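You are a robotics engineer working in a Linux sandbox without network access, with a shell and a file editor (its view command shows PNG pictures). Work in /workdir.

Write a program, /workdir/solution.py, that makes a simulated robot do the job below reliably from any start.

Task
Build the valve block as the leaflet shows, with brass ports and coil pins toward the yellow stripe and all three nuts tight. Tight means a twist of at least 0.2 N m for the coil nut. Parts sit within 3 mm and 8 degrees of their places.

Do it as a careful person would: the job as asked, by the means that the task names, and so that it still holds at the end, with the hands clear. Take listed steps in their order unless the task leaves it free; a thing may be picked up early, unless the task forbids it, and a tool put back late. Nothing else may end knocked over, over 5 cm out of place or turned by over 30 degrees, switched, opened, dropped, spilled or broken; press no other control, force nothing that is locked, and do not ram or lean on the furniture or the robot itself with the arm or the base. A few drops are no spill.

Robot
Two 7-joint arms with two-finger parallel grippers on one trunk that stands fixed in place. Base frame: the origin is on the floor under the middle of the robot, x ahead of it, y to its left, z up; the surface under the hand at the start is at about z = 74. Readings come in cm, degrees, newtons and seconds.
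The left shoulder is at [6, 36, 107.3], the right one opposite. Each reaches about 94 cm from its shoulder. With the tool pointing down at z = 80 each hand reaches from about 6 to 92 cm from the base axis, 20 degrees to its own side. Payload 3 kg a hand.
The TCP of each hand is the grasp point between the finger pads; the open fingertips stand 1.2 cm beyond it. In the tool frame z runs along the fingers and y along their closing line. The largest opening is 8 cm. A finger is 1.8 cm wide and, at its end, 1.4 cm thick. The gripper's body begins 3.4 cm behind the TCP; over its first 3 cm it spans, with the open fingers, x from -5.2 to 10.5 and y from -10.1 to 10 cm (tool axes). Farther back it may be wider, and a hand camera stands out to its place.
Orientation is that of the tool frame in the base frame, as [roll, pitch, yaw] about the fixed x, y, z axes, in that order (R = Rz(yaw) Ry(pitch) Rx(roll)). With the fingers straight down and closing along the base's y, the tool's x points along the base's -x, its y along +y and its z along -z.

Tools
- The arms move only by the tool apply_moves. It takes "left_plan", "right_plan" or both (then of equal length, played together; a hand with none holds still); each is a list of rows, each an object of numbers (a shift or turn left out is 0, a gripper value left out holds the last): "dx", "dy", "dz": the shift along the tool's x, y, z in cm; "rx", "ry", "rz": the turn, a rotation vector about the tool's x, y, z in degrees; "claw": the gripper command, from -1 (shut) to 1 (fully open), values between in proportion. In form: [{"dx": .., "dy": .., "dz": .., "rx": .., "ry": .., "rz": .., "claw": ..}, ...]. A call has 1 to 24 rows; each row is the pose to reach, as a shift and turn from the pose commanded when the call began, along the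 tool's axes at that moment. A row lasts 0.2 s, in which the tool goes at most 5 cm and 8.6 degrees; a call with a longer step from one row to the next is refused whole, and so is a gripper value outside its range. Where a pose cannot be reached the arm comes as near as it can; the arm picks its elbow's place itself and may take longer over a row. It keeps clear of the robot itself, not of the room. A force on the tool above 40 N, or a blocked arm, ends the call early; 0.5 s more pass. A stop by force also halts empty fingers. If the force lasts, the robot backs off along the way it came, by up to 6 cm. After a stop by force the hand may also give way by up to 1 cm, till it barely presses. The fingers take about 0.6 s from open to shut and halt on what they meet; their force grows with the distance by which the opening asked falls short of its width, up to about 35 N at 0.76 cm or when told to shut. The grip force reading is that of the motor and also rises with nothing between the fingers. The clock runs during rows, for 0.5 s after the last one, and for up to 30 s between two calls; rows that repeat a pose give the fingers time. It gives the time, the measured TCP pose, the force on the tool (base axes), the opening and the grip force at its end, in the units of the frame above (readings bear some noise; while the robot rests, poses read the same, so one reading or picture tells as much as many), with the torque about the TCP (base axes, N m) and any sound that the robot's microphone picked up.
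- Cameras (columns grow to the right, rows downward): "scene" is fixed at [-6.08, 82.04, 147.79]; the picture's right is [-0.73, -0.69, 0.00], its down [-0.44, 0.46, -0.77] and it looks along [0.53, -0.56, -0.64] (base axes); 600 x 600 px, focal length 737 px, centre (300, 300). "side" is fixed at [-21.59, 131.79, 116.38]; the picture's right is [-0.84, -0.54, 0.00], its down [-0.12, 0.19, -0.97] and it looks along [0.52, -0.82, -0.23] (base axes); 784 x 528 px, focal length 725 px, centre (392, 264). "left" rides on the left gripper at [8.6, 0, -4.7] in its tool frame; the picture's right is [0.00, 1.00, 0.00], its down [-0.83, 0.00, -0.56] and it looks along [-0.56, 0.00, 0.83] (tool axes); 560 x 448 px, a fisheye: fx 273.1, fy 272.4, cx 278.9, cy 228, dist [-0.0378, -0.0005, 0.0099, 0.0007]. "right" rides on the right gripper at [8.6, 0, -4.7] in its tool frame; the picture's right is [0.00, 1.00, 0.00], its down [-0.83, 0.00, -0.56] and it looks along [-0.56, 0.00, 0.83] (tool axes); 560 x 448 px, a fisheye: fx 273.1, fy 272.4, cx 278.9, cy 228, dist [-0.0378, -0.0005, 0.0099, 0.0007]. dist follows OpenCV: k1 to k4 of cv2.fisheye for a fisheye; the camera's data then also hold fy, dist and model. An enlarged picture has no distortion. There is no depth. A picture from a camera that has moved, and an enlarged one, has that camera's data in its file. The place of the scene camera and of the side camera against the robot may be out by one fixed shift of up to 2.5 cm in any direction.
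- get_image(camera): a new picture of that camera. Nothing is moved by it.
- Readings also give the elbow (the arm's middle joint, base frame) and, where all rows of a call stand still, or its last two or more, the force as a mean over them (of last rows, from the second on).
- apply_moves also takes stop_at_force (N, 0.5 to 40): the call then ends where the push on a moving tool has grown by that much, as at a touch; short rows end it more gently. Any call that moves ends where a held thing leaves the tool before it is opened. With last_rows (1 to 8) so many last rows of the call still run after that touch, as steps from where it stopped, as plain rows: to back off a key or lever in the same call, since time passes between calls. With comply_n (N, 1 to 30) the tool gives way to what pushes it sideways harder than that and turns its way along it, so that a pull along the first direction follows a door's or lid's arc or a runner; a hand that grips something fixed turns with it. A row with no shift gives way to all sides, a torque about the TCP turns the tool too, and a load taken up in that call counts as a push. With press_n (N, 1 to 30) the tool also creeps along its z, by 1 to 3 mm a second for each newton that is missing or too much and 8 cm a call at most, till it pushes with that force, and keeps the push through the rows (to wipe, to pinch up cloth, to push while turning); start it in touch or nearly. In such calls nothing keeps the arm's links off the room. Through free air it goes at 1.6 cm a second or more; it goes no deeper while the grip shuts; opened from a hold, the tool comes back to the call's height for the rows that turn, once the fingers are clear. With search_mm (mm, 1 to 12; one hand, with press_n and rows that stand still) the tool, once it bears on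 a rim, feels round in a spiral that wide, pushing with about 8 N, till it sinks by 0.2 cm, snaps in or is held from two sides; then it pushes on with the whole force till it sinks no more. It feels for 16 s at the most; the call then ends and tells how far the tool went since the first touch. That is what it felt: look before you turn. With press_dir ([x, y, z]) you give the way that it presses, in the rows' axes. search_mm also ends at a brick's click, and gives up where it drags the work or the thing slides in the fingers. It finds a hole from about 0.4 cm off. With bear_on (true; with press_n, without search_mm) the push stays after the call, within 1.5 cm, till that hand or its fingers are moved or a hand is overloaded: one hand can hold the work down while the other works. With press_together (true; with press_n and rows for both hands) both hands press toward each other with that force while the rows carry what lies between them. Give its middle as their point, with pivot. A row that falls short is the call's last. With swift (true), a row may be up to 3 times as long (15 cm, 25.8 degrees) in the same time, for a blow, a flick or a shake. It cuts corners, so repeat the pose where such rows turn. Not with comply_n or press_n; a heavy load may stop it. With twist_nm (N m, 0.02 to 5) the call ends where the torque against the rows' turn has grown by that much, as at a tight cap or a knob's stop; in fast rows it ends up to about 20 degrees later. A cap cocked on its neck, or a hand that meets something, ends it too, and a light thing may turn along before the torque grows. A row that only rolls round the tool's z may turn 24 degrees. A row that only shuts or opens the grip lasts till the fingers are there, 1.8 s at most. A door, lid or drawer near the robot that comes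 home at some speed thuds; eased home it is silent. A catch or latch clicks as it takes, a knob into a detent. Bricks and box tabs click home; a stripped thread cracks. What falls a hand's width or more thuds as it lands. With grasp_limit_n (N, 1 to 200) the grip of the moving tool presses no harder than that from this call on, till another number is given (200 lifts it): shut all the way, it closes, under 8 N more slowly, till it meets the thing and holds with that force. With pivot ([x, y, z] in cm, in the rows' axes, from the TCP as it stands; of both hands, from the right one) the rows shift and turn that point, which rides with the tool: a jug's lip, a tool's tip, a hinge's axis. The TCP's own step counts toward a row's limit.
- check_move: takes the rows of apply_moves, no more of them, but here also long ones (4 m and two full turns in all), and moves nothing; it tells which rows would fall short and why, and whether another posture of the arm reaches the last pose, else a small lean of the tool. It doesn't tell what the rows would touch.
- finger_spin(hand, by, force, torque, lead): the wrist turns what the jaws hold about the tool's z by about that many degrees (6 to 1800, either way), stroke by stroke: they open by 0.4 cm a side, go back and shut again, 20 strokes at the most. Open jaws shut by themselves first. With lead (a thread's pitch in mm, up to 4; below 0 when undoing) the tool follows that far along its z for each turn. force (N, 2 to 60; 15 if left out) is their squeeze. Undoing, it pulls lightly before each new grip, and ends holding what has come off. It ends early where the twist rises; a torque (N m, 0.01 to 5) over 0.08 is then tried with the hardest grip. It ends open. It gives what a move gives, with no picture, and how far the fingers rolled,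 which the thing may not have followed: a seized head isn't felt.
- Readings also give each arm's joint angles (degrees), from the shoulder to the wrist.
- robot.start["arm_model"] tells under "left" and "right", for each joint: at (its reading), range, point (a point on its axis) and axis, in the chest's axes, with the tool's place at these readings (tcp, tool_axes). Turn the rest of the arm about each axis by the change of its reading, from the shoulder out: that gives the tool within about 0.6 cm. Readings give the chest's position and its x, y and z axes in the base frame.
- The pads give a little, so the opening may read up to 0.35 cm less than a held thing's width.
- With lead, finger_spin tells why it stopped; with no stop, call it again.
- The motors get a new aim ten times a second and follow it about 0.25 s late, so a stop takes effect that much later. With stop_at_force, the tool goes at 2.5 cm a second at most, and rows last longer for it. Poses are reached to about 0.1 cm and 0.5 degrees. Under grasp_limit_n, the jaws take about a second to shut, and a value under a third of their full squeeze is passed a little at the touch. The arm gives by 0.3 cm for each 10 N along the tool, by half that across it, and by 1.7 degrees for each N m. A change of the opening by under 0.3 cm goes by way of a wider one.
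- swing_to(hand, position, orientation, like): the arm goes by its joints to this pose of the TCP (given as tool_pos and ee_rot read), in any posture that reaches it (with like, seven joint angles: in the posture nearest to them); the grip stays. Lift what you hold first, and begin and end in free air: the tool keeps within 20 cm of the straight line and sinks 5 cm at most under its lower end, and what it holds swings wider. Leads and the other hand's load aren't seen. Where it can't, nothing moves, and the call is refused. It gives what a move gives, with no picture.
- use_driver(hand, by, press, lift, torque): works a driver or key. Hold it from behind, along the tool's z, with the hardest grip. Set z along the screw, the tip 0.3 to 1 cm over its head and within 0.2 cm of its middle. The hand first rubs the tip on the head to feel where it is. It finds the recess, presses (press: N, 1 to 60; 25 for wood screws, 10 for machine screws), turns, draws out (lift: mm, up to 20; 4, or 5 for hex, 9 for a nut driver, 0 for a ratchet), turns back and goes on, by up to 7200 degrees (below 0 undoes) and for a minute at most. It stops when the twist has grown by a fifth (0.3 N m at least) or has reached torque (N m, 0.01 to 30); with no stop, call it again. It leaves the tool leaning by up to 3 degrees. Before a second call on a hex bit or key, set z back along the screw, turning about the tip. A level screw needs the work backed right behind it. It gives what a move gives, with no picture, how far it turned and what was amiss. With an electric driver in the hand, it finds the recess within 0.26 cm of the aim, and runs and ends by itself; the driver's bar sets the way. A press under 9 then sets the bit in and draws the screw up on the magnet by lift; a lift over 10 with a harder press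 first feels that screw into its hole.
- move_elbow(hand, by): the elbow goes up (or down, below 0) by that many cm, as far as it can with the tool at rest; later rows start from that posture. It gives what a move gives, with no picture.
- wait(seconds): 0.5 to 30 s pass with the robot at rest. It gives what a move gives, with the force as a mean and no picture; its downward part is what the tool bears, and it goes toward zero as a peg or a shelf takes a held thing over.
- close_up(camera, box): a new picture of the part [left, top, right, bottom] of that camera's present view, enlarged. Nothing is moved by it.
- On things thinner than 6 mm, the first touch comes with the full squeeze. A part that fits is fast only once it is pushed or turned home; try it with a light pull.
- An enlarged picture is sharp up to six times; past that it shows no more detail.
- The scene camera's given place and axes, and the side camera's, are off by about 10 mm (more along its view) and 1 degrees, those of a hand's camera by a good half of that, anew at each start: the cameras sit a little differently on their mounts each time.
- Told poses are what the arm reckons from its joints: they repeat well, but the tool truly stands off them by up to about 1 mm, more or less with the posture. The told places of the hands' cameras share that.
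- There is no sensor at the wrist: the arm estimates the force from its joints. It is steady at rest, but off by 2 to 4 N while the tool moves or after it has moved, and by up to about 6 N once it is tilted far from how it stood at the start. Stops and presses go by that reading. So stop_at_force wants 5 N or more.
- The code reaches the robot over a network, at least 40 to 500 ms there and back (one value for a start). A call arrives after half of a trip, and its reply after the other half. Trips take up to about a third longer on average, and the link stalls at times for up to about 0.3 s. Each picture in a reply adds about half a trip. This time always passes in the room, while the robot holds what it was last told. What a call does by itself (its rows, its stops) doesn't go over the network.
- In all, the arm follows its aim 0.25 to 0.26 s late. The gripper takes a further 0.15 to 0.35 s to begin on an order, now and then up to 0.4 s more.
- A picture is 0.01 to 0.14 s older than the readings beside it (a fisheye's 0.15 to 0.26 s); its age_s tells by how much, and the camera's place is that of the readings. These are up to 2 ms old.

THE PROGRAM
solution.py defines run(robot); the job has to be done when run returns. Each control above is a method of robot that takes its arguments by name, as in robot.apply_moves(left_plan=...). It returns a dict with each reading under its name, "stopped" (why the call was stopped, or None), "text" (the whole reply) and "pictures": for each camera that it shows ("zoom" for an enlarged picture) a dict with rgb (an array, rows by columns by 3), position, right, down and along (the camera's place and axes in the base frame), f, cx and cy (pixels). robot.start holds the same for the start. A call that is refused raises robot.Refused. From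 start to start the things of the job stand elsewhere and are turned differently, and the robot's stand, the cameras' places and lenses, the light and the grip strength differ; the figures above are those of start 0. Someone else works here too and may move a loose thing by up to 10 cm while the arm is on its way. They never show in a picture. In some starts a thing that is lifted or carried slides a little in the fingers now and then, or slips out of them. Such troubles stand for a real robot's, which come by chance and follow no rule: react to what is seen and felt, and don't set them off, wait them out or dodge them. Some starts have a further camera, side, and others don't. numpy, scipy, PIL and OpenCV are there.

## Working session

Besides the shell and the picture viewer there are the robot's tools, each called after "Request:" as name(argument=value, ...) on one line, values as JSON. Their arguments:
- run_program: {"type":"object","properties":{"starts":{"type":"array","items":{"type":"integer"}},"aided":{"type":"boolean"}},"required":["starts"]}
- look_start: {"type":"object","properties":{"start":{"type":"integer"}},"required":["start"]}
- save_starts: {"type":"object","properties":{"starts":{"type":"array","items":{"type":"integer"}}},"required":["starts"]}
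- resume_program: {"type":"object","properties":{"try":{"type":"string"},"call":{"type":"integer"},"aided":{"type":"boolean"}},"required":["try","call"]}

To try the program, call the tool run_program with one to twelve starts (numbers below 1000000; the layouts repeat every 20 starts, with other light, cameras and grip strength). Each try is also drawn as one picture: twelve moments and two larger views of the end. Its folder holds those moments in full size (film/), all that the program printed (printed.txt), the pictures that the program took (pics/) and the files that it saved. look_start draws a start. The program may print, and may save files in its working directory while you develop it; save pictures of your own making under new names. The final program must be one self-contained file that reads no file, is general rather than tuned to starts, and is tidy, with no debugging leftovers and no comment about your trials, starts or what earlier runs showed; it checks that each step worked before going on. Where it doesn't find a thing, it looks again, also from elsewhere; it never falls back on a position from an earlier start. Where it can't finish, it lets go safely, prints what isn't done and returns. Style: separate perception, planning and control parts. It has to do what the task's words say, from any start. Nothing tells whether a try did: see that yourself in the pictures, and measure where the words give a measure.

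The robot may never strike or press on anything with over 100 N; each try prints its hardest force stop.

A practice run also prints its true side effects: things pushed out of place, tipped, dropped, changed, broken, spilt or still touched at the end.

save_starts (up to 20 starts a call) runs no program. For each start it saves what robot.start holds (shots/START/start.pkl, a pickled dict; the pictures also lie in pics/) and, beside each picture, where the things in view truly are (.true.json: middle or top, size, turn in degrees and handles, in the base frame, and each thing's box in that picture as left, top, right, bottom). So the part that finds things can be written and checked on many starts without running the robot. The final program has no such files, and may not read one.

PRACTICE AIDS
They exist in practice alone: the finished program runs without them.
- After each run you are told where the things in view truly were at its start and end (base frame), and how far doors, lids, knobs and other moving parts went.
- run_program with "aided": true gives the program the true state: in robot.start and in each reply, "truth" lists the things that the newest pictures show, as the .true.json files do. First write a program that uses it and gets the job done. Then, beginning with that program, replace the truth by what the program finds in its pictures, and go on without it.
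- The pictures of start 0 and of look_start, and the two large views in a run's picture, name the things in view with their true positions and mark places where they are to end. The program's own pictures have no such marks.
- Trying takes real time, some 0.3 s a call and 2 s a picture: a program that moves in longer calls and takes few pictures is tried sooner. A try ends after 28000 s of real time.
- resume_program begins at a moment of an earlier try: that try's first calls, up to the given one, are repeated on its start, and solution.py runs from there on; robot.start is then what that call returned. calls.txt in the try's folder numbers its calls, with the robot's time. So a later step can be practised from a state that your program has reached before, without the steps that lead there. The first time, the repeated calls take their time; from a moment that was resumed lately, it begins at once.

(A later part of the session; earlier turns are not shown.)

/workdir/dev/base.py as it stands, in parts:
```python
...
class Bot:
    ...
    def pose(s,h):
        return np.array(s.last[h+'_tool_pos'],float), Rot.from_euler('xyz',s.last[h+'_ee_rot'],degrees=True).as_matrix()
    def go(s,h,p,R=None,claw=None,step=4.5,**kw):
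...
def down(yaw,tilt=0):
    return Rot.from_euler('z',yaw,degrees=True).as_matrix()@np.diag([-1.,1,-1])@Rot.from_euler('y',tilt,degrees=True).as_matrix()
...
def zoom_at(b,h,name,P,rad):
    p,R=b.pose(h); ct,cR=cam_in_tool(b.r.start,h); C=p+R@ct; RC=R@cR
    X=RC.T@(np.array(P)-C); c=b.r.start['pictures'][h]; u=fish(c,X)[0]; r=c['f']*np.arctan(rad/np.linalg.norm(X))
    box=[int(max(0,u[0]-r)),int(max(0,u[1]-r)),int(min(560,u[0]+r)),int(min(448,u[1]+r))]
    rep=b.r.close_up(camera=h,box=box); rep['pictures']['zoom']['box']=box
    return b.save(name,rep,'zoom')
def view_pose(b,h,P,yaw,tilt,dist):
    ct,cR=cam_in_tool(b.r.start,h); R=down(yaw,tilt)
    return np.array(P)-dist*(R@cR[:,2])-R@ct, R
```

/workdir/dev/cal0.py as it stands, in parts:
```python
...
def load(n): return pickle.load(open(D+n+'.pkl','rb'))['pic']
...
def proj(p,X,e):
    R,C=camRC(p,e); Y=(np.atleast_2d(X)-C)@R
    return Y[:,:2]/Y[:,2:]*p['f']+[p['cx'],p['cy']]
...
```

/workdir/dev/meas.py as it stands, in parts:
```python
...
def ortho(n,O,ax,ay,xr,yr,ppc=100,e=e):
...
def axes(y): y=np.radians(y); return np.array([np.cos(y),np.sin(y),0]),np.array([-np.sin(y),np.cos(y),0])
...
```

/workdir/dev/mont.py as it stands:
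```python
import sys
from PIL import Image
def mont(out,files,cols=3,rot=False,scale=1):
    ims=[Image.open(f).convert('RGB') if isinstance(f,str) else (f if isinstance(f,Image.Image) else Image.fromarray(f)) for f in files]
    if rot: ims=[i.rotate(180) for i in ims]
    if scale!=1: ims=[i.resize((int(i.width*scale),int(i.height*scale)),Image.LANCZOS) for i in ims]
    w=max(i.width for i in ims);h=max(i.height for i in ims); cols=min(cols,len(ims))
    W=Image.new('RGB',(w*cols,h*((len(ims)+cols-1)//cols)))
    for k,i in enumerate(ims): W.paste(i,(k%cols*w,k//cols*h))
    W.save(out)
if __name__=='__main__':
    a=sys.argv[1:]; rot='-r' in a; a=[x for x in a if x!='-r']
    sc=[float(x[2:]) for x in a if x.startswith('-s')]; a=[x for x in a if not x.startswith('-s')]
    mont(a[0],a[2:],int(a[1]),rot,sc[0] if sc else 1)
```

View /workdir/view/a.png

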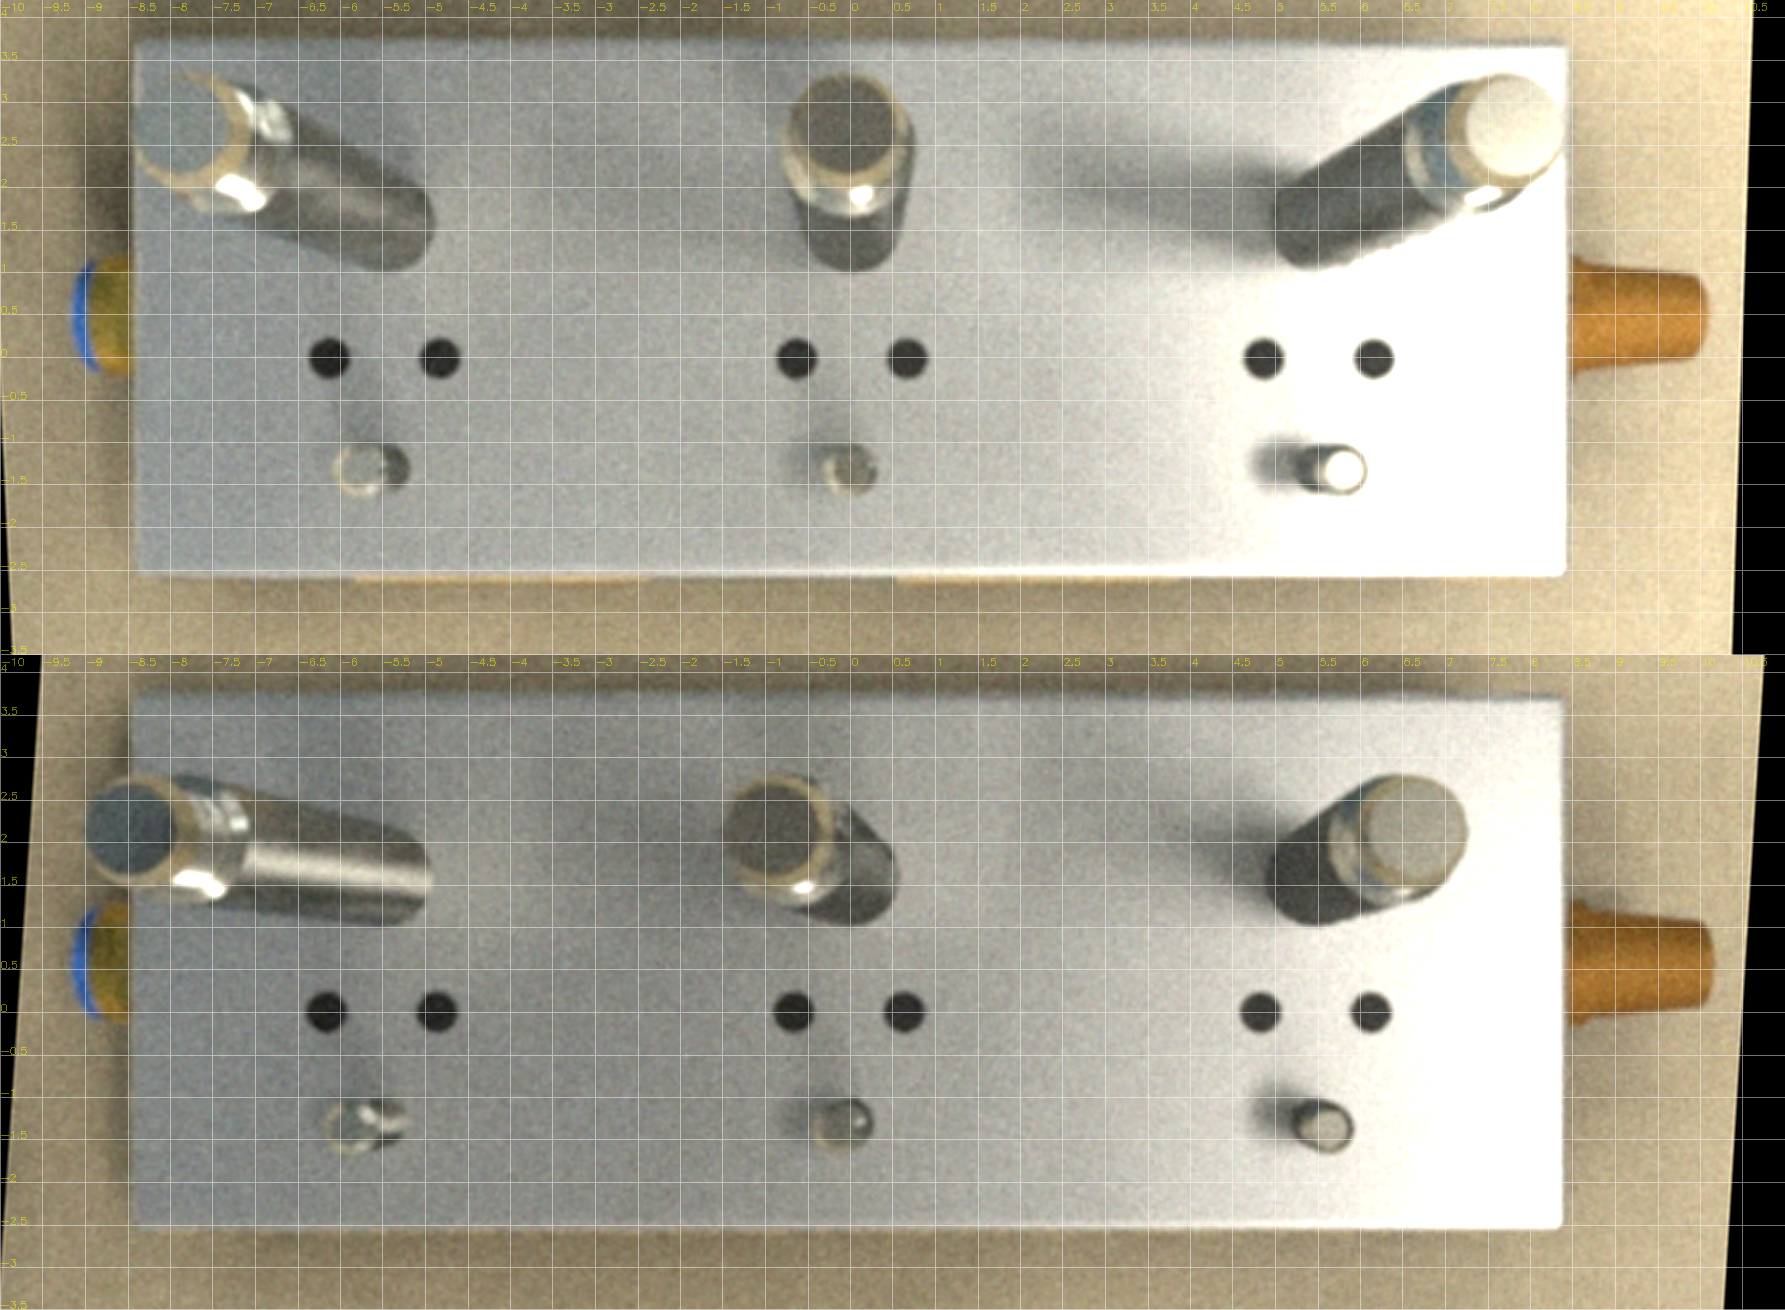

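View /workdir/view/b.png

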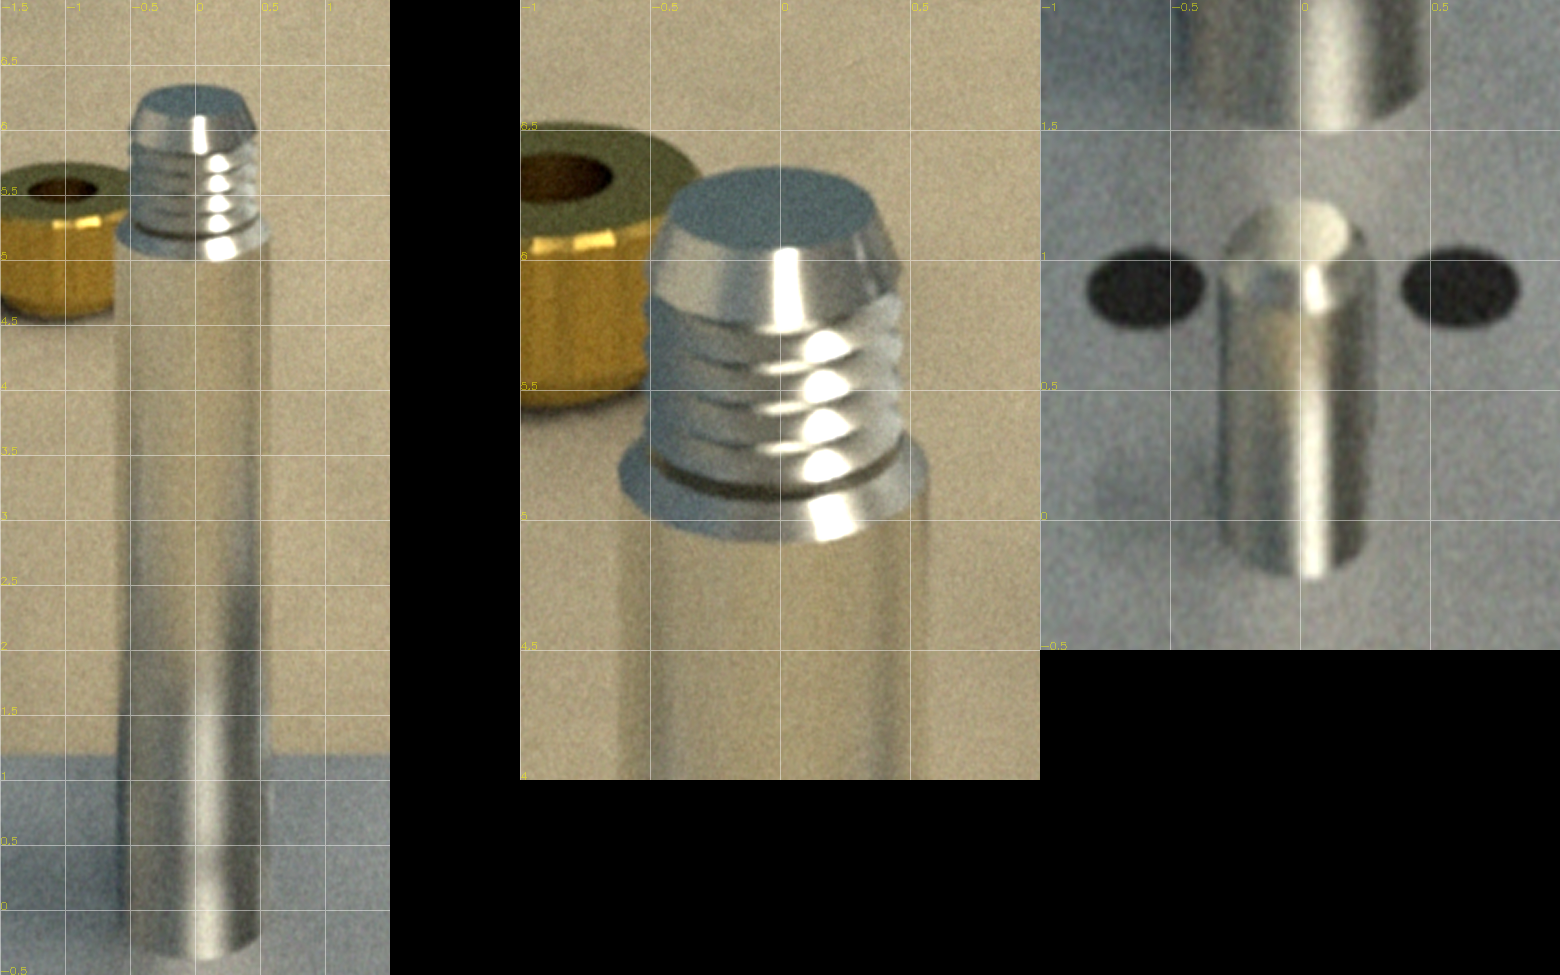

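```bash
cd /workdir; cat > dev/meas2.py <<'E'
from meas import *
def fr(c,yaw,z,dy=0):
    ax,ay=axes(yaw); return np.array([*c,z])+ay*dy,ax,ay
dz=0.06
ims=[]
O,ax,ay=fr([44.3,41.8],-105,75.8+dz,1.0); ims.append(ortho('plate0',O,ax,ay,(-1.8,1.8),(-5,2.4),120))
O,ax,ay=fr([33.9,23.6],142,76.2+dz,1.4); ims.append(ortho('body0',O,ax,ay,(-1.8,1.8),(-5,2.4),120))
O,ax,ay=fr([55.1,21.7],-62,76.8+dz,0.6); ims.append(ortho('coil0',O,ax,ay,(-1.8,1.8),(-3.2,2),120))
O,ax,ay=fr([50.7,-11.9],0,75.5); ims.append(ortho('nut0',O,ax,ay,(-1.8,1.8),(-2,2),120,np.zeros(6)))
mont('view/a.png',ims,4)
# circle sizes
def circ(n,z,c,r0,e=e):
    p=load(n); g=cv2.GaussianBlur(p['rgb'].astype(np.float32),(0,0),1); c=np.array(c[:2],float)
    for it in range(3):
        a=np.linspace(0,2*np.pi,90,endpoint=False); rs=np.linspace(-.15,.15,61)/(it+1)+r0
        P=c+rs[None,:,None]*np.c_[np.cos(a),np.sin(a)][:,None]; u=proj(p,np.c_[P.reshape(-1,2),np.full(90*61,z)],e).astype(np.float32).reshape(90,61,2)
        s=cv2.remap(g,u[...,0],u[...,1],cv2.INTER_CUBIC); d=np.linalg.norm(np.gradient(cv2.GaussianBlur(s,(9,1),2),axis=1),axis=2); Q=P[np.arange(90),d.argmax(1)]
        r=least_squares(lambda x:np.linalg.norm(Q-x[:2],axis=1)-x[2],[*c,r0],loss='cauchy',f_scale=.01); c=r.x[:2]; r0=r.x[2]
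    print(n,c,2*r0); return c
O,ax,ay=fr([44.3,41.8],-105,75.8+dz,1.0); cs=[circ('plate0',O[2],O+ax*x+ay*y,r) for x,y,r in[(0,0,.65),(0,-2.9,.35),(-.65,-1.6,.22),(.65,-1.6,.22)]]; print((np.array(cs)-cs[0])@np.c_[ax,ay][:2])
O,ax,ay=fr([33.9,23.6],142,76.2+dz,1.4); [circ('body%d'%i,O[2],O,.65) for i in range(3)]
O,ax,ay=fr([55.1,21.7],-62,76.8+dz,0.6); [circ('coil%d'%i,O[2],O,r) for i in range(3) for r in(.65,1.05)]
E
python3 dev/meas2.py
```

```text
plate0 [45.248 41.54 ] 1.2908776884518791
plate0 [42.446 42.259] 0.6784770268963474
plate0 [43.864 42.561] 0.41313512475604697
plate0 [43.541 41.312] 0.4112233275874377
[[ 0.     0.   ]
 [ 0.031 -2.892]
 [-0.628 -1.601]
 [ 0.663 -1.589]]
body0 [33.012 22.455] 1.2936515373306594
body1 [33.006 22.449] 1.2969754738103536
body2 [32.991 22.477] 1.29507112030642
coil0 [55.642 21.984] 1.2916939624279558
coil0 [55.64  21.984] 2.1031182635073256
coil1 [55.611 21.959] 1.28632248130998
coil1 [55.611 21.962] 2.0992978717196373
coil2 [55.649 22.005] 1.2930816789481077
coil2 [55.65  22.005] 2.106326098768241
```

View /workdir/view/a.png

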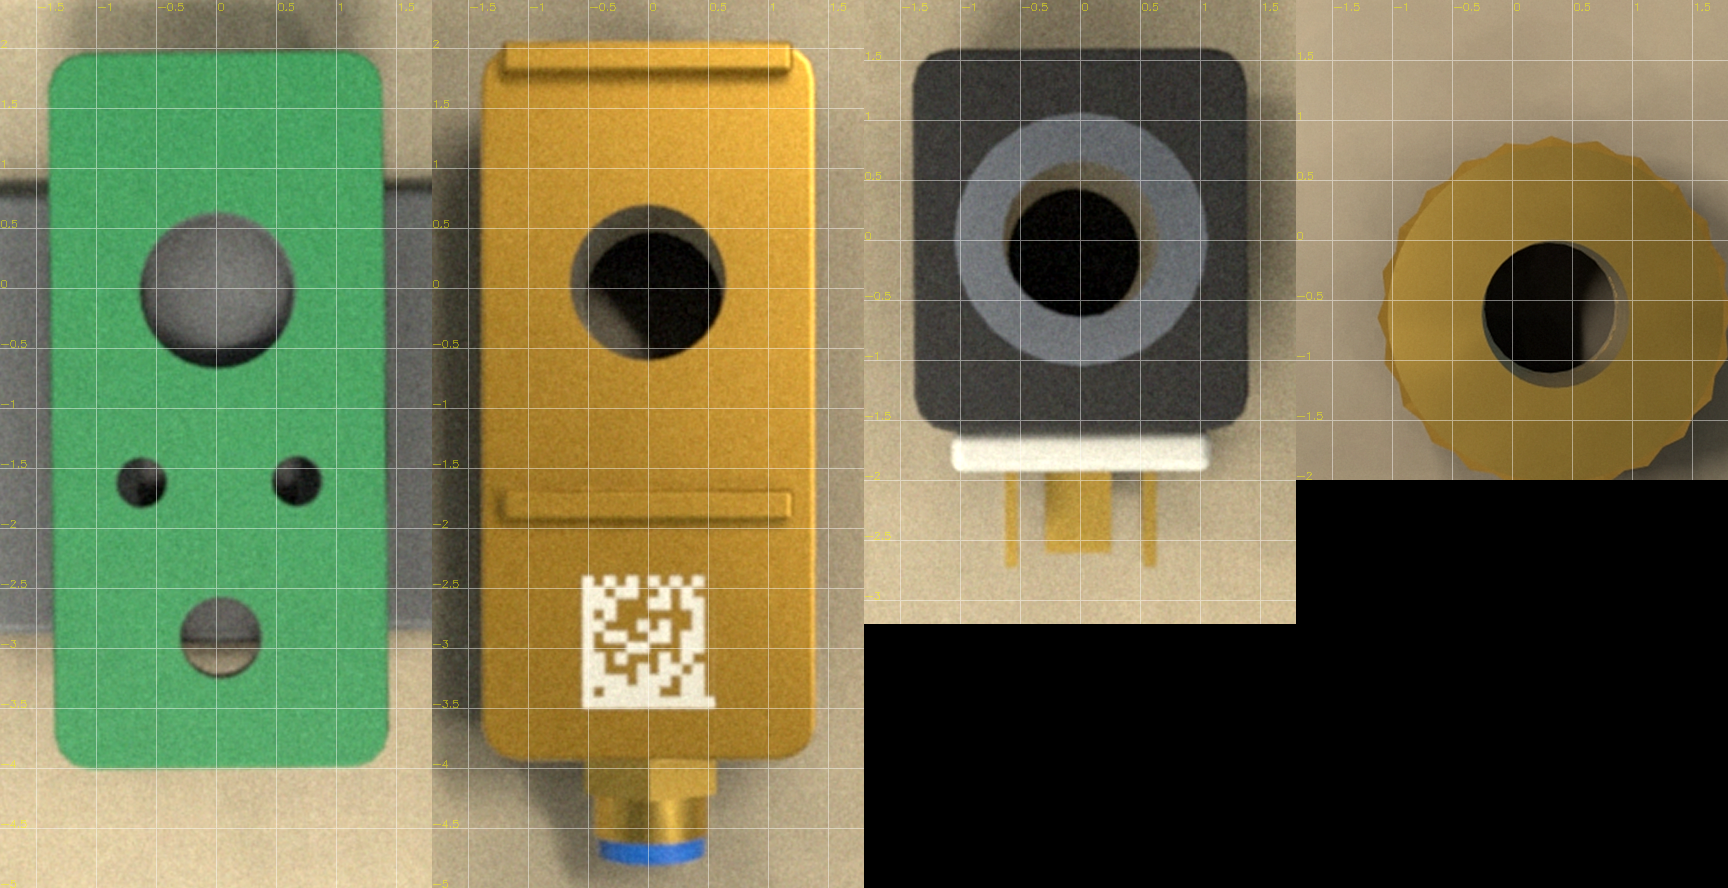

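```bash
cd /workdir; cat >> dev/base.py <<'E'
def claw(w): return w/4-1
def show(b,h,tag):
    p,R=b.pose(h); c,Rc=b.cmd[h]; L=b.last
    print(f"{tag:10s} t={L['clock']} p={np.round(p,2)} err={np.round(p-c,2)} rerr={np.round(Rot.from_matrix(R@Rc.T).as_rotvec(degrees=True),2)} F={L[h+'_ft_force']} T={L[h+'_wrist_torque']} w={L[h+'_width']} g={L[h+'_finger_force']}",L['stopped'] or '',{k:v for k,v in L.items() if not k.startswith(('left_','right_','chest','left joints','right joints')) and k not in('text','stopped','clock','truth','pictures')} or '')
def axes(y): y=np.radians(y); return np.array([np.cos(y),np.sin(y),0]),np.array([-np.sin(y),np.cos(y),0])
Z=np.array([0,0,1.])
def tr(b,name): 
    r=b.r.get_image(camera='scene'); print([(t['name'],t['centre'],t['yaw'],t['tilt']) for t in r['truth'] if abs(t['centre'][1]-7.9)<4])
E
cat dev/base.py > solution.py; cat >> solution.py <<'E'
def run(robot):
    b=Bot(robot); h='left'
    b.go('right',[45,-30,100])
    b.go('left',[50,25,108])
    MY=-176.254; ax,ay=axes(MY); post=np.array([47.208,8.52,76.868])+1.6*ay+5.5*ax
    def pp(nm,bore,yaw,gy,gz,zb,flip=0,rel=0.0):
        _,py=axes(yaw); g=np.array(bore)+gy*py+gz*Z; R=down(yaw+90+flip)
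        b.go(h,g*[1,1,0]+[0,0,90],R,claw=claw(4.2)); show(b,h,'over')
        b.go(h,g+2*Z); show(b,h,'near')
        b.go(h,g,step=.5); show(b,h,'at')
        e=b.pose(h)[0]-g; b.go(h,g-e); show(b,h,'corr')
        b.go(h,b.cmd[h][0],claw=-1); show(b,h,'shut')
        off=b.pose(h)[0]-g; gy+=off@py; gz+=off[2]
        b.go(h,g*[1,1,0]+[0,0,88],step=2); show(b,h,'lift')
        p,R=b.pose(h); zoom_at(b,h,nm+'_held',p+R@[0,0,1],4.5)
        t=post+gy*ay+gz*Z; R=down(MY+90+flip)
        b.go(h,t*[1,1,0]+[0,0,88],R,step=3); show(b,h,'carry')
        c=np.zeros(3)
        for z in (8,7,6.5):
            b.go(h,t+z*Z+c,step=.5); show(b,h,'hover'); c-=b.pose(h)[0]-(t+z*Z)
        p,R=b.pose(h); zoom_at(b,h,nm+'_hover',p+R@[0,0,3.5],7)
        for z in (5.8,5,4,3,2,1.3,.8,.4,0):
            z=max(z,zb+rel)
            b.go(h,t+z*Z+c,step=.4,stop_at_force=8); show(b,h,f'z{z}'); print('     off',np.round(b.pose(h)[0]-(t+z*Z),2))
            if b.last['stopped'] or z<=zb+rel: break
        b.go(h,b.cmd[h][0],claw=claw(3.8)); show(b,h,'open')
        b.go(h,b.cmd[h][0]*[1,1,0]+[0,0,88],step=2); show(b,h,'up')
        zoom_at(b,h,nm+'_done',post+2*Z,6); tr(b,nm)
    pp('plate',[45.248,41.54,75.46],-104.39,-3.2,1.1,0,rel=.2)
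    b.go(h,[40,20,90],down(-110))
    pp('body',[33.0,22.46,74.06],142-360,-1.0,2.3,.4,rel=.25)
    b.go(h,[44,20,90],down(-20))
    pp('coil',[55.63,21.98,74.06],-62,0,2.2,2.6,rel=-.1)
    b.go(h,[50.7,-11.9,90],down(0))
    p,R=view_pose(b,h,[50.7,-11.9,75.5],0,20,16); b.go(h,p,R); zoom_at(b,h,'nut',[50.7,-11.9,75.5],2.5)
    b.go(h,[50.7,-11.9,85],down(0))
E
```

```text
(no output)
```

Request:
run_program(starts=[0], aided=true)

```text
start 0: the program ran to its end; ended at 114 s after 78 calls; force stops 0; side effects: none; picture: runs/004_start0/film.png
truly, at the start (base frame, cm): valve manifold middle [46.7, 7.9, 78.5], turned -176.0 degrees; seal plate middle [45.9, 47.8, 75.6], turned -105.0 degrees; valve body middle [54.1, 37.5, 75.2], turned 178.0 degrees; solenoid coil middle [55.1, 21.7, 75.4], turned -62.0 degrees; seal plate middle [44.3, 41.8, 75.6], turned -105.0 degrees; valve body middle [43.5, 62.4, 75.2], turned 20.0 degrees; solenoid coil middle [65.1, -7.8, 75.4], turned -173.0 degrees; seal plate middle [42.7, 35.8, 75.6], turned -105.0 degrees; valve body middle [33.9, 23.6, 75.2], turned 142.0 degrees; solenoid coil middle [37.9, -7.9, 75.4], turned -131.0 degrees; coil nut middle [50.7, -11.9, 74.7], turned -179.0 degrees; coil nut middle [60.3, -25.1, 74.7], turned -169.0 degrees; coil nut middle [59.5, -18.7, 74.7], turned -62.0 degrees; leaflet middle [75.5, 18.6, 87.3], turned -86.0 degrees; seal rest middle [44.3, 41.8, 74.7], turned -105.0 degrees
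truly, at the end (base frame, cm): valve manifold middle [46.6, 7.9, 78.5], turned -176.0 degrees; seal plate middle [45.9, 47.8, 75.6], turned -105.0 degrees; valve body middle [54.1, 37.5, 75.2], turned 178.0 degrees; solenoid coil middle [41.8, 7.1, 80.8], turned -177.0 degrees; seal plate middle [41.8, 7.5, 77.0], turned -176.0 degrees; valve body middle [43.5, 62.4, 75.2], turned 20.0 degrees; solenoid coil middle [65.1, -7.8, 75.4], turned -173.0 degrees; seal plate middle [42.7, 35.8, 75.6], turned -105.0 degrees; valve body middle [41.7, 8.0, 78.4], turned -176.0 degrees; solenoid coil middle [37.9, -7.9, 75.4], turned -131.0 degrees; coil nut middle [50.7, -11.9, 74.7], turned -179.0 degrees; coil nut middle [60.3, -25.1, 74.7], turned -169.0 degrees; coil nut middle [59.5, -18.7, 74.7], turned -62.0 degrees; leaflet middle [75.5, 18.6, 87.3], turned -86.0 degrees
rr=[ 0.13  0.18 -0.  ] F=[-0.7, -1.1, -1.3] T=[0.0, 0.12, -0.18] w=2.78 g=34.9  
carry      t=91.0 p=[41.87  6.55 88.06] err=[ 0.05 -0.01  0.06] rerr=[-0.    0.    0.45] F=[-0.9, -0.3, -0.6] T=[0.05, -0.03, -0.05] w=2.78 g=35.4  
hover      t=92.3 p=[41.88  6.56 87.11] err=[ 0.06 -0.    0.03] rerr=[ 0.11 -0.09  0.35] F=[-1.5, -0.9, -0.3] T=[0.08, -0.16, -0.06] w=2.78 g=35.7  
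hover      t=93.7 p=[41.79  6.49 86.06] err=[ 0.02 -0.07  0.01] rerr=[ 0.1   0.01 -0.15] F=[0.4, -0.3, -0.3] T=[-0.04, 0.01, -0.04] w=2.78 g=34.5  
hover      t=94.8 p=[41.82  6.64 85.64] err=[0.02 0.01 0.08] rerr=[ 0.1   0.01 -0.15] F=[-1.3, -0.7, -1.1] T=[-0.02, -0.12, -0.02] w=2.78 g=34.8  
z5.8       t=96.7 p=[41.81  6.48 84.8 ] err=[ 0.   -0.07 -0.  ] rerr=[ 0.1   0.01 -0.15] F=[-1.3, -0.4, 0.1] T=[0.01, -0.07, -0.04] w=2.78 g=35.4  
     off [-0.01 -0.08 -0.08]
z5         t=98.1 p=[41.81  6.52 84.  ] err=[ 0.   -0.03 -0.  ] rerr=[ 0.1   0.01 -0.15] F=[-1.7, 0.4, 0.2] T=[-0.04, -0.03, -0.05] w=2.78 g=34.7  
     off [-0.01 -0.04 -0.08]
z4         t=99.5 p=[41.86  6.54 83.05] err=[ 0.05 -0.01  0.05] rerr=[ 0.1   0.01 -0.15] F=[-1.0, -0.4, -0.9] T=[-0.05, 0.05, -0.06] w=2.78 g=34.9  
     off [ 0.04 -0.02 -0.03]
z3         t=101.0 p=[41.85  6.53 81.98] err=[ 0.04 -0.02 -0.02] rerr=[ 0.1   0.01 -0.15] F=[-1.9, 0.6, -0.8] T=[-0.13, -0.12, -0.01] w=2.78 g=35.6  
     off [ 0.03 -0.03 -0.1 ]
stopped stopped in row 2 (left hand): the force on the tool changed by as much as was asked; the commanded pose now lies on the row's line, as far along as the tool got
z2.5       t=102.6 p=[41.86  6.54 81.69] err=[0. 0. 0.] rerr=[0. 0. 0.] F=[-1.6, 0.0, 0.9] T=[-0.16, -0.1, 0.04] w=2.78 g=35.4 stopped in row 2 (left hand): the force on the tool changed by as much as was asked; the commanded pose now lies on the row's line, as far along as the tool got {'stopped in row 2 (left hand)': "the force on the tool changed by as much as was asked; the commanded pose now lies on the row's line, as far along as the tool got"}
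     off [ 0.04 -0.02  0.11]
open       t=104.0 p=[41.86  6.54 81.69] err=[0. 0. 0.] rerr=[0. 0. 0.] F=[-1.9, -0.2, 0.4] T=[-0.12, -0.16, 0.05] w=3.77 g=0.1  
up         t=105.7 p=[41.86  6.53 87.96] err=[ 0.   -0.01 -0.04] rerr=[0. 0. 0.] F=[-0.1, 0.3, -1.3] T=[-0.14, -0.05, -0.14] w=3.77 g=0.0  
[('valve manifold', [46.6, 7.9, 78.5], -176.0, 0), ('solenoid coil', [41.8, 7.1, 80.8], -177.0, 0), ('seal plate', [41.8, 7.5, 77.0], -176.0, 0), ('valve body', [41.7, 8.0, 78.4], -176.0, 0)]
```

```bash
cd /workdir; d=$(ls -d runs/* | tail -1); cut -c1-260 $d/printed.txt; tail -1 $d/calls.txt; cd $d; python3 ../../dev/mont.py -r -s0.8 ../../view/a.png 3 {plate,body,coil}_{held,hover,done}.png
```

```text
over       t=5.2 p=[42.13 42.33 90.02] err=[-0.02 -0.01  0.02] rerr=[-0.02 -0.1   0.19] F=[-1.2, -0.9, 0.7] T=[-0.06, -0.14, 0.07] w=4.21 g=0.1  
near       t=6.7 p=[42.13 42.28 78.58] err=[-0.02 -0.06  0.02] rerr=[-0.1   0.02  0.19] F=[-2.3, 0.4, 1.8] T=[-0.18, -0.18, 0.01] w=4.21 g=0.1  
at         t=8.4 p=[42.19 42.3  76.54] err=[ 0.04 -0.04 -0.02] rerr=[-0.02 -0.1   0.19] F=[-1.3, -0.1, 0.1] T=[-0.11, -0.02, 0.02] w=4.21 g=0.1  
corr       t=9.5 p=[42.17 42.29 76.54] err=[ 0.06 -0.08 -0.04] rerr=[-0.02 -0.1   0.19] F=[-1.6, 0.4, 1.1] T=[-0.15, -0.06, 0.0] w=4.21 g=0.1  
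shut       t=11.4 p=[42.11 42.34 76.54] err=[ 0.   -0.03 -0.04] rerr=[-0.02 -0.1   0.19] F=[-0.3, 1.3, 0.9] T=[-0.19, 0.06, 0.0] w=2.68 g=35.3  
lift       t=13.4 p=[42.15 42.39 88.02] err=[0.   0.05 0.02] rerr=[-0.1   0.02  0.19] F=[-1.2, -1.0, -1.1] T=[0.01, -0.18, 0.05] w=2.68 g=34.7  
carry      t=17.3 p=[41.67  9.74 87.98] err=[ 0.06 -0.06 -0.02] rerr=[-0.09 -0.21 -0.05] F=[-0.6, 1.1, 0.3] T=[-0.06, 0.11, 0.04] w=2.68 g=34.7  
hover      t=19.1 p=[41.69  9.75 85.97] err=[ 0.08 -0.05  0.02] rerr=[ 0.01 -0.1   0.15] F=[-0.1, -0.1, 0.3] T=[-0.06, 0.11, 0.15] w=2.68 g=34.9  
hover      t=20.6 p=[41.59  9.81 84.91] err=[ 0.05 -0.03 -0.02] rerr=[ 0.01 -0.1   0.15] F=[-0.6, 0.7, -0.7] T=[-0.11, 0.07, 0.15] w=2.68 g=35.1  
hover      t=21.6 p=[41.59  9.82 84.49] err=[ 0.03 -0.01  0.03] rerr=[ 0.01 -0.1   0.15] F=[-0.5, 0.6, -0.2] T=[-0.13, 0.04, 0.09] w=2.68 g=34.8  
z5.8       t=23.6 p=[41.66  9.76 83.69] err=[ 0.08 -0.04 -0.03] rerr=[ 0.01 -0.1   0.05] F=[-1.5, 1.3, 0.2] T=[-0.15, -0.03, 0.03] w=2.68 g=35.4  
     off [ 0.05 -0.04 -0.06]
z5         t=24.9 p=[41.61  9.8  82.92] err=[ 0.03 -0.   -0.  ] rerr=[0.1  0.01 0.05] F=[-0.1, 1.1, -0.3] T=[-0.04, 0.11, 0.1] w=2.68 g=35.6  
     off [-0.    0.   -0.03]
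z4         t=26.5 p=[41.63  9.8  81.92] err=[ 0.05 -0.   -0.  ] rerr=[ 0.01 -0.1   0.15] F=[-0.9, 0.6, 0.3] T=[-0.08, 0.01, 0.12] w=2.68 g=34.7  
     off [ 0.02  0.   -0.03]
z3         t=27.9 p=[41.6   9.77 80.93] err=[ 0.02 -0.03  0.01] rerr=[ 0.01 -0.1   0.05] F=[0.1, -0.3, 0.5] T=[-0.05, 0.16, 0.1] w=2.68 g=34.9  
     off [-0.01 -0.03 -0.02]
z2         t=29.4 p=[41.63  9.79 79.97] err=[ 0.05 -0.01  0.05] rerr=[ 0.01 -0.1   0.05] F=[-0.8, -0.5, 0.1] T=[-0.05, 0.04, 0.11] w=2.68 g=35.3  
     off [ 0.02 -0.01  0.02]
z1.3       t=30.7 p=[41.6   9.8  79.21] err=[ 0.02 -0.   -0.01] rerr=[ 0.01 -0.1   0.05] F=[-1.5, 0.1, 0.8] T=[-0.08, -0.08, 0.11] w=2.68 g=35.2  
     off [-0.01  0.   -0.04]
z0.8       t=31.9 p=[41.62  9.81 78.74] err=[0.04 0.01 0.02] rerr=[ 0.01 -0.1   0.05] F=[-0.5, 0.9, 0.1] T=[-0.21, 0.06, 0.08] w=2.68 g=35.2  
     off [ 0.01  0.01 -0.01]
z0.4       t=33.0 p=[41.65  9.79 78.53] err=[ 0.07 -0.01  0.21] rerr=[-0.29 -0.22  0.05] F=[-1.6, 0.3, 5.1] T=[-0.25, 0.0, 0.0] w=2.68 g=34.7  
     off [ 0.04 -0.01  0.18]
z0.2       t=34.1 p=[41.66  9.78 78.52] err=[ 0.08 -0.02  0.4 ] rerr=[-0.38 -0.33  0.06] F=[-4.1, 1.0, 10.5] T=[-0.21, -0.11, 0.03] w=2.68 g=34.8  
     off [ 0.05 -0.02  0.37]
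open       t=36.0 p=[41.65  9.79 78.53] err=[ 0.07 -0.01  0.41] rerr=[-0.37 -0.43  0.06] F=[-1.3, -0.3, -0.1] T=[-0.11, -0.03, 0.03] w=3.77 g=0.1  
up         t=38.0 p=[41.58  9.84 88.01] err=[-0.    0.04  0.01] rerr=[-0.09 -0.11  0.05] F=[-1.7, 1.3, 0.4] T=[-0.22, -0.01, -0.15] w=3.77 g=0.0  
[('valve manifold', [46.6, 7.9, 78.5], -176.0, 0), ('seal plate', [41.8, 7.5, 77.0], -176.0, 0)]
over       t=42.4 p=[33.66 23.21 90.02] err=[ 0.04 -0.04  0.02] rerr=[ 0.02 -0.14 -0.1 ] F=[-1.0, -0.3, 1.2] T=[-0.08, -0.22, -0.13] w=4.19 g=0.0  
near       t=44.0 p=[33.65 23.2  78.4 ] err=[ 0.03 -0.05  0.04] rerr=[ 0.08 -0.06 -0.  ] F=[-1.2, -0.2, 0.0] T=[0.01, 0.02, 0.04] w=4.19 g=0.0  
at         t=45.6 p=[33.67 23.19 76.28] err=[ 0.05 -0.06 -0.08] rerr=[ 0.02 -0.14 -0.  ] F=[-0.6, -0.6, -0.1] T=[0.06, -0.04, 0.16] w=4.19 g=0.0  
corr       t=46.7 p=[33.6  23.28 76.46] err=[ 0.04 -0.03  0.02] rerr=[ 0.02 -0.14 -0.  ] F=[-0.6, -0.6, -0.3] T=[0.04, -0.02, 0.09] w=4.19 g=0.1  
shut       t=48.0 p=[33.6  23.27 76.46] err=[ 0.04 -0.04  0.02] rerr=[ 0.02 -0.14 -0.  ] F=[-0.9, -0.2, -0.4] T=[-0.02, -0.02, 0.07] w=2.73 g=35.3  
lift       t=50.1 p=[33.61 23.29 88.01] err=[-0.01  0.04  0.01] rerr=[ 0.02 -0.14 -0.  ] F=[-1.7, 0.2, -3.1] T=[-0.09, -0.17, -0.05] w=2.73 g=34.9  
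carry      t=52.8 p=[41.77  7.56 87.97] err=[ 0.01 -0.01 -0.03] rerr=[ 0.21 -0.09  0.05] F=[-0.9, -0.2, -0.4] T=[-0.09, -0.03, -0.06] w=2.73 g=34.9  
hover      t=54.2 p=[41.81  7.59 87.31] err=[0.05 0.02 0.04] rerr=[ 0.11 -0.09 -0.05] F=[-1.1, -1.4, -0.2] T=[0.0, -0.07, 0.0] w=2.73 g=34.7  
hover      t=55.6 p=[41.74  7.51 86.21] err=[ 0.03 -0.04 -0.02] rerr=[ 0.11 -0.09 -0.05] F=[-1.3, 0.4, 0.2] T=[-0.15, -0.08, 0.02] w=2.73 g=34.4  
hover      t=56.7 p=[41.81  7.57 85.84] err=[ 0.08 -0.04  0.06] rerr=[ 0.21 -0.09 -0.05] F=[-0.6, -0.6, -0.6] T=[-0.07, -0.06, 0.03] w=2.73 g=35.3  
z5.8       t=58.7 p=[41.64  7.59 85.02] err=[-0.03 -0.02  0.01] rerr=[ 0.21 -0.09 -0.05] F=[-0.9, -0.9, -1.0] T=[0.01, 0.07, 0.09] w=2.73 g=35.0  
     off [-0.12  0.02 -0.05]
z5         t=60.0 p=[41.71  7.62 84.27] err=[0.04 0.01 0.06] rerr=[ 0.21 -0.09 -0.05] F=[1.3, 0.6, -0.1] T=[-0.08, 0.27, 0.15] w=2.73 g=34.9  
     off [-0.05  0.05  0.  ]
z4         t=61.4 p=[41.71  7.59 83.24] err=[ 0.04 -0.02  0.03] rerr=[ 0.11 -0.09 -0.05] F=[-0.5, -1.7, -0.2] T=[0.1, 0.02, 0.05] w=2.73 g=35.4  
     off [-0.05  0.02 -0.03]
z3         t=62.9 p=[41.72  7.56 82.22] err=[ 0.05 -0.05  0.01] rerr=[ 0.21 -0.09 -0.05] F=[-1.0, -1.0, -1.2] T=[0.07, -0.07, 0.12] w=2.73 g=34.6  
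     off [-0.04 -0.01 -0.05]
z2         t=64.4 p=[41.73  7.55 81.23] err=[ 0.06 -0.06  0.02] rerr=[ 0.21 -0.09 -0.05] F=[-0.6, 0.2, -1.2] T=[-0.14, 0.04, 0.17] w=2.73 g=35.2  
     off [-0.03 -0.02 -0.04]
z1.3       t=65.7 p=[41.74  7.55 80.52] err=[ 0.07 -0.06  0.01] rerr=[ 0.11 -0.19 -0.05] F=[-0.7, -0.7, -0.4] T=[0.02, 0.04, 0.1] w=2.73 g=35.3  
     off [-0.02 -0.02 -0.05]
z0.8       t=67.0 p=[41.73  7.55 80.11] err=[ 0.06 -0.06  0.1 ] rerr=[ 0.31 -0.08 -0.05] F=[-1.0, 0.0, 2.8] T=[0.0, 0.05, 0.2] w=2.73 g=34.9  
     off [-0.03 -0.02  0.04]
z0.65      t=68.0 p=[41.74  7.55 80.09] err=[ 0.07 -0.06  0.23] rerr=[ 0.41 -0.07  0.05] F=[-1.3, 0.3, 5.0] T=[0.07, 0.07, 0.22] w=2.73 g=34.5  
     off [-0.02 -0.02  0.17]
open       t=70.2 p=[41.74  7.56 80.09] err=[ 0.07 -0.05  0.23] rerr=[ 0.51 -0.07  0.05] F=[-0.7, 0.0, -0.1] T=[-0.12, 0.0, 0.2] w=3.85 g=0.1  
up         t=72.1 p=[41.68  7.65 88.06] err=[0.01 0.04 0.06] rerr=[-0.19 -0.11  0.05] F=[-0.9, 0.1, -0.4] T=[-0.05, 0.01, -0.17] w=3.85 g=0.0  
[('valve manifold', [46.6, 7.9, 78.5], -176.0, 0), ('seal plate', [41.8, 7.5, 77.0], -176.0, 0), ('valve body', [41.7, 8.0, 78.4], -176.0, 0)]
over       t=78.6 p=[55.69 21.97 89.99] err=[ 0.06 -0.01 -0.01] rerr=[-0.01  0.22  0.2 ] F=[-2.3, 1.3, -0.6] T=[-0.21, -0.22, -0.06] w=4.24 g=0.1  
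near       t=80.2 p=[55.64 21.9  78.29] err=[ 0.01 -0.08  0.03] rerr=[ 0.04  0.14 -0.  ] F=[-1.5, 1.0, 0.2] T=[-0.22, -0.06, 0.0] w=4.24 g=0.1  
at         t=81.8 p=[55.65 21.95 76.27] err=[ 0.02 -0.03  0.01] rerr=[ 0.04  0.14 -0.  ] F=[-0.4, 0.2, 0.9] T=[-0.17, 0.17, 0.19] w=4.24 g=0.1  
corr       t=82.9 p=[55.64 21.95 76.28] err=[ 0.03 -0.06  0.03] rerr=[ 0.04  0.14 -0.  ] F=[-1.4, 0.6, 0.5] T=[-0.21, 0.08, 0.17] w=4.24 g=0.0  
shut       t=84.3 p=[55.65 21.95 76.27] err=[ 0.04 -0.06  0.02] rerr=[ 0.04  0.14 -0.  ] F=[-1.2, 0.7, 0.6] T=[-0.22, 0.1, 0.18] w=2.78 g=35.2  
lift       t=86.3 p=[55.64 21.99 88.01] err=[0.01 0.01 0.01] rerr=[ 0.13  0.18 -0.  ] F=[-0.7, -1.1, -1.3] T=[0.0, 0.12, -0.18] w=2.78 g=34.9  
carry      t=91.0 p=[41.87  6.55 88.06] err=[ 0.05 -0.01  0.06] rerr=[-0.    0.    0.45] F=[-0.9, -0.3, -0.6] T=[0.05, -0.03, -0.05] w=2.78 g=35.4  
hover      t=92.3 p=[41.88  6.56 87.11] err=[ 0.06 -0.    0.03] rerr=[ 0.11 -0.09  0.35] F=[-1.5, -0.9, -0.3] T=[0.08, -0.16, -0.06] w=2.78 g=35.7  
hover      t=93.7 p=[41.79  6.49 86.06] err=[ 0.02 -0.07  0.01] rerr=[ 0.1   0.01 -0.15] F=[0.4, -0.3, -0.3] T=[-0.04, 0.01, -0.04] w=2.78 g=34.5  
hover      t=94.8 p=[41.82  6.64 85.64] err=[0.02 0.01 0.08] rerr=[ 0.1   0.01 -0.15] F=[-1.3, -0.7, -1.1] T=[-0.02, -0.12, -0.02] w=2.78 g=34.8  
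z5.8       t=96.7 p=[41.81  6.48 84.8 ] err=[ 0.   -0.07 -0.  ] rerr=[ 0.1   0.01 -0.15] F=[-1.3, -0.4, 0.1] T=[0.01, -0.07, -0.04] w=2.78 g=35.4  
     off [-0.01 -0.08 -0.08]
z5         t=98.1 p=[41.81  6.52 84.  ] err=[ 0.   -0.03 -0.  ] rerr=[ 0.1   0.01 -0.15] F=[-1.7, 0.4, 0.2] T=[-0.04, -0.03, -0.05] w=2.78 g=34.7  
     off [-0.01 -0.04 -0.08]
z4         t=99.5 p=[41.86  6.54 83.05] err=[ 0.05 -0.01  0.05] rerr=[ 0.1   0.01 -0.15] F=[-1.0, -0.4, -0.9] T=[-0.05, 0.05, -0.06] w=2.78 g=34.9  
     off [ 0.04 -0.02 -0.03]
z3         t=101.0 p=[41.85  6.53 81.98] err=[ 0.04 -0.02 -0.02] rerr=[ 0.1   0.01 -0.15] F=[-1.9, 0.6, -0.8] T=[-0.13, -0.12, -0.01] w=2.78 g=35.6  
     off [ 0.03 -0.03 -0.1 ]
stopped stopped in row 2 (left hand): the force on the tool changed by as much as was asked; the commanded pose now lies on the row's line, as far along as the tool got
z2.5       t=102.6 p=[41.86  6.54 81.69] err=[0. 0. 0.] rerr=[0. 0. 0.] F=[-1.6, 0.0, 0.9] T=[-0.16, -0.1, 0.04] w=2.78 g=35.4 stopped in row 2 (left hand): the force on the tool changed by as much as was asked; the commanded pose now lies on the row's line, a
     off [ 0.04 -0.02  0.11]
open       t=104.0 p=[41.86  6.54 81.69] err=[0. 0. 0.] rerr=[0. 0. 0.] F=[-1.9, -0.2, 0.4] T=[-0.12, -0.16, 0.05] w=3.77 g=0.1  
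up         t=105.7 p=[41.86  6.53 87.96] err=[ 0.   -0.01 -0.04] rerr=[0. 0. 0.] F=[-0.1, 0.3, -1.3] T=[-0.14, -0.05, -0.14] w=3.77 g=0.0  
[('valve manifold', [46.6, 7.9, 78.5], -176.0, 0), ('solenoid coil', [41.8, 7.1, 80.8], -177.0, 0), ('seal plate', [41.8, 7.5, 77.0], -176.0, 0), ('valve body', [41.7, 8.0, 78.4], -176.0, 0)]
78 113.9 s apply_moves
```

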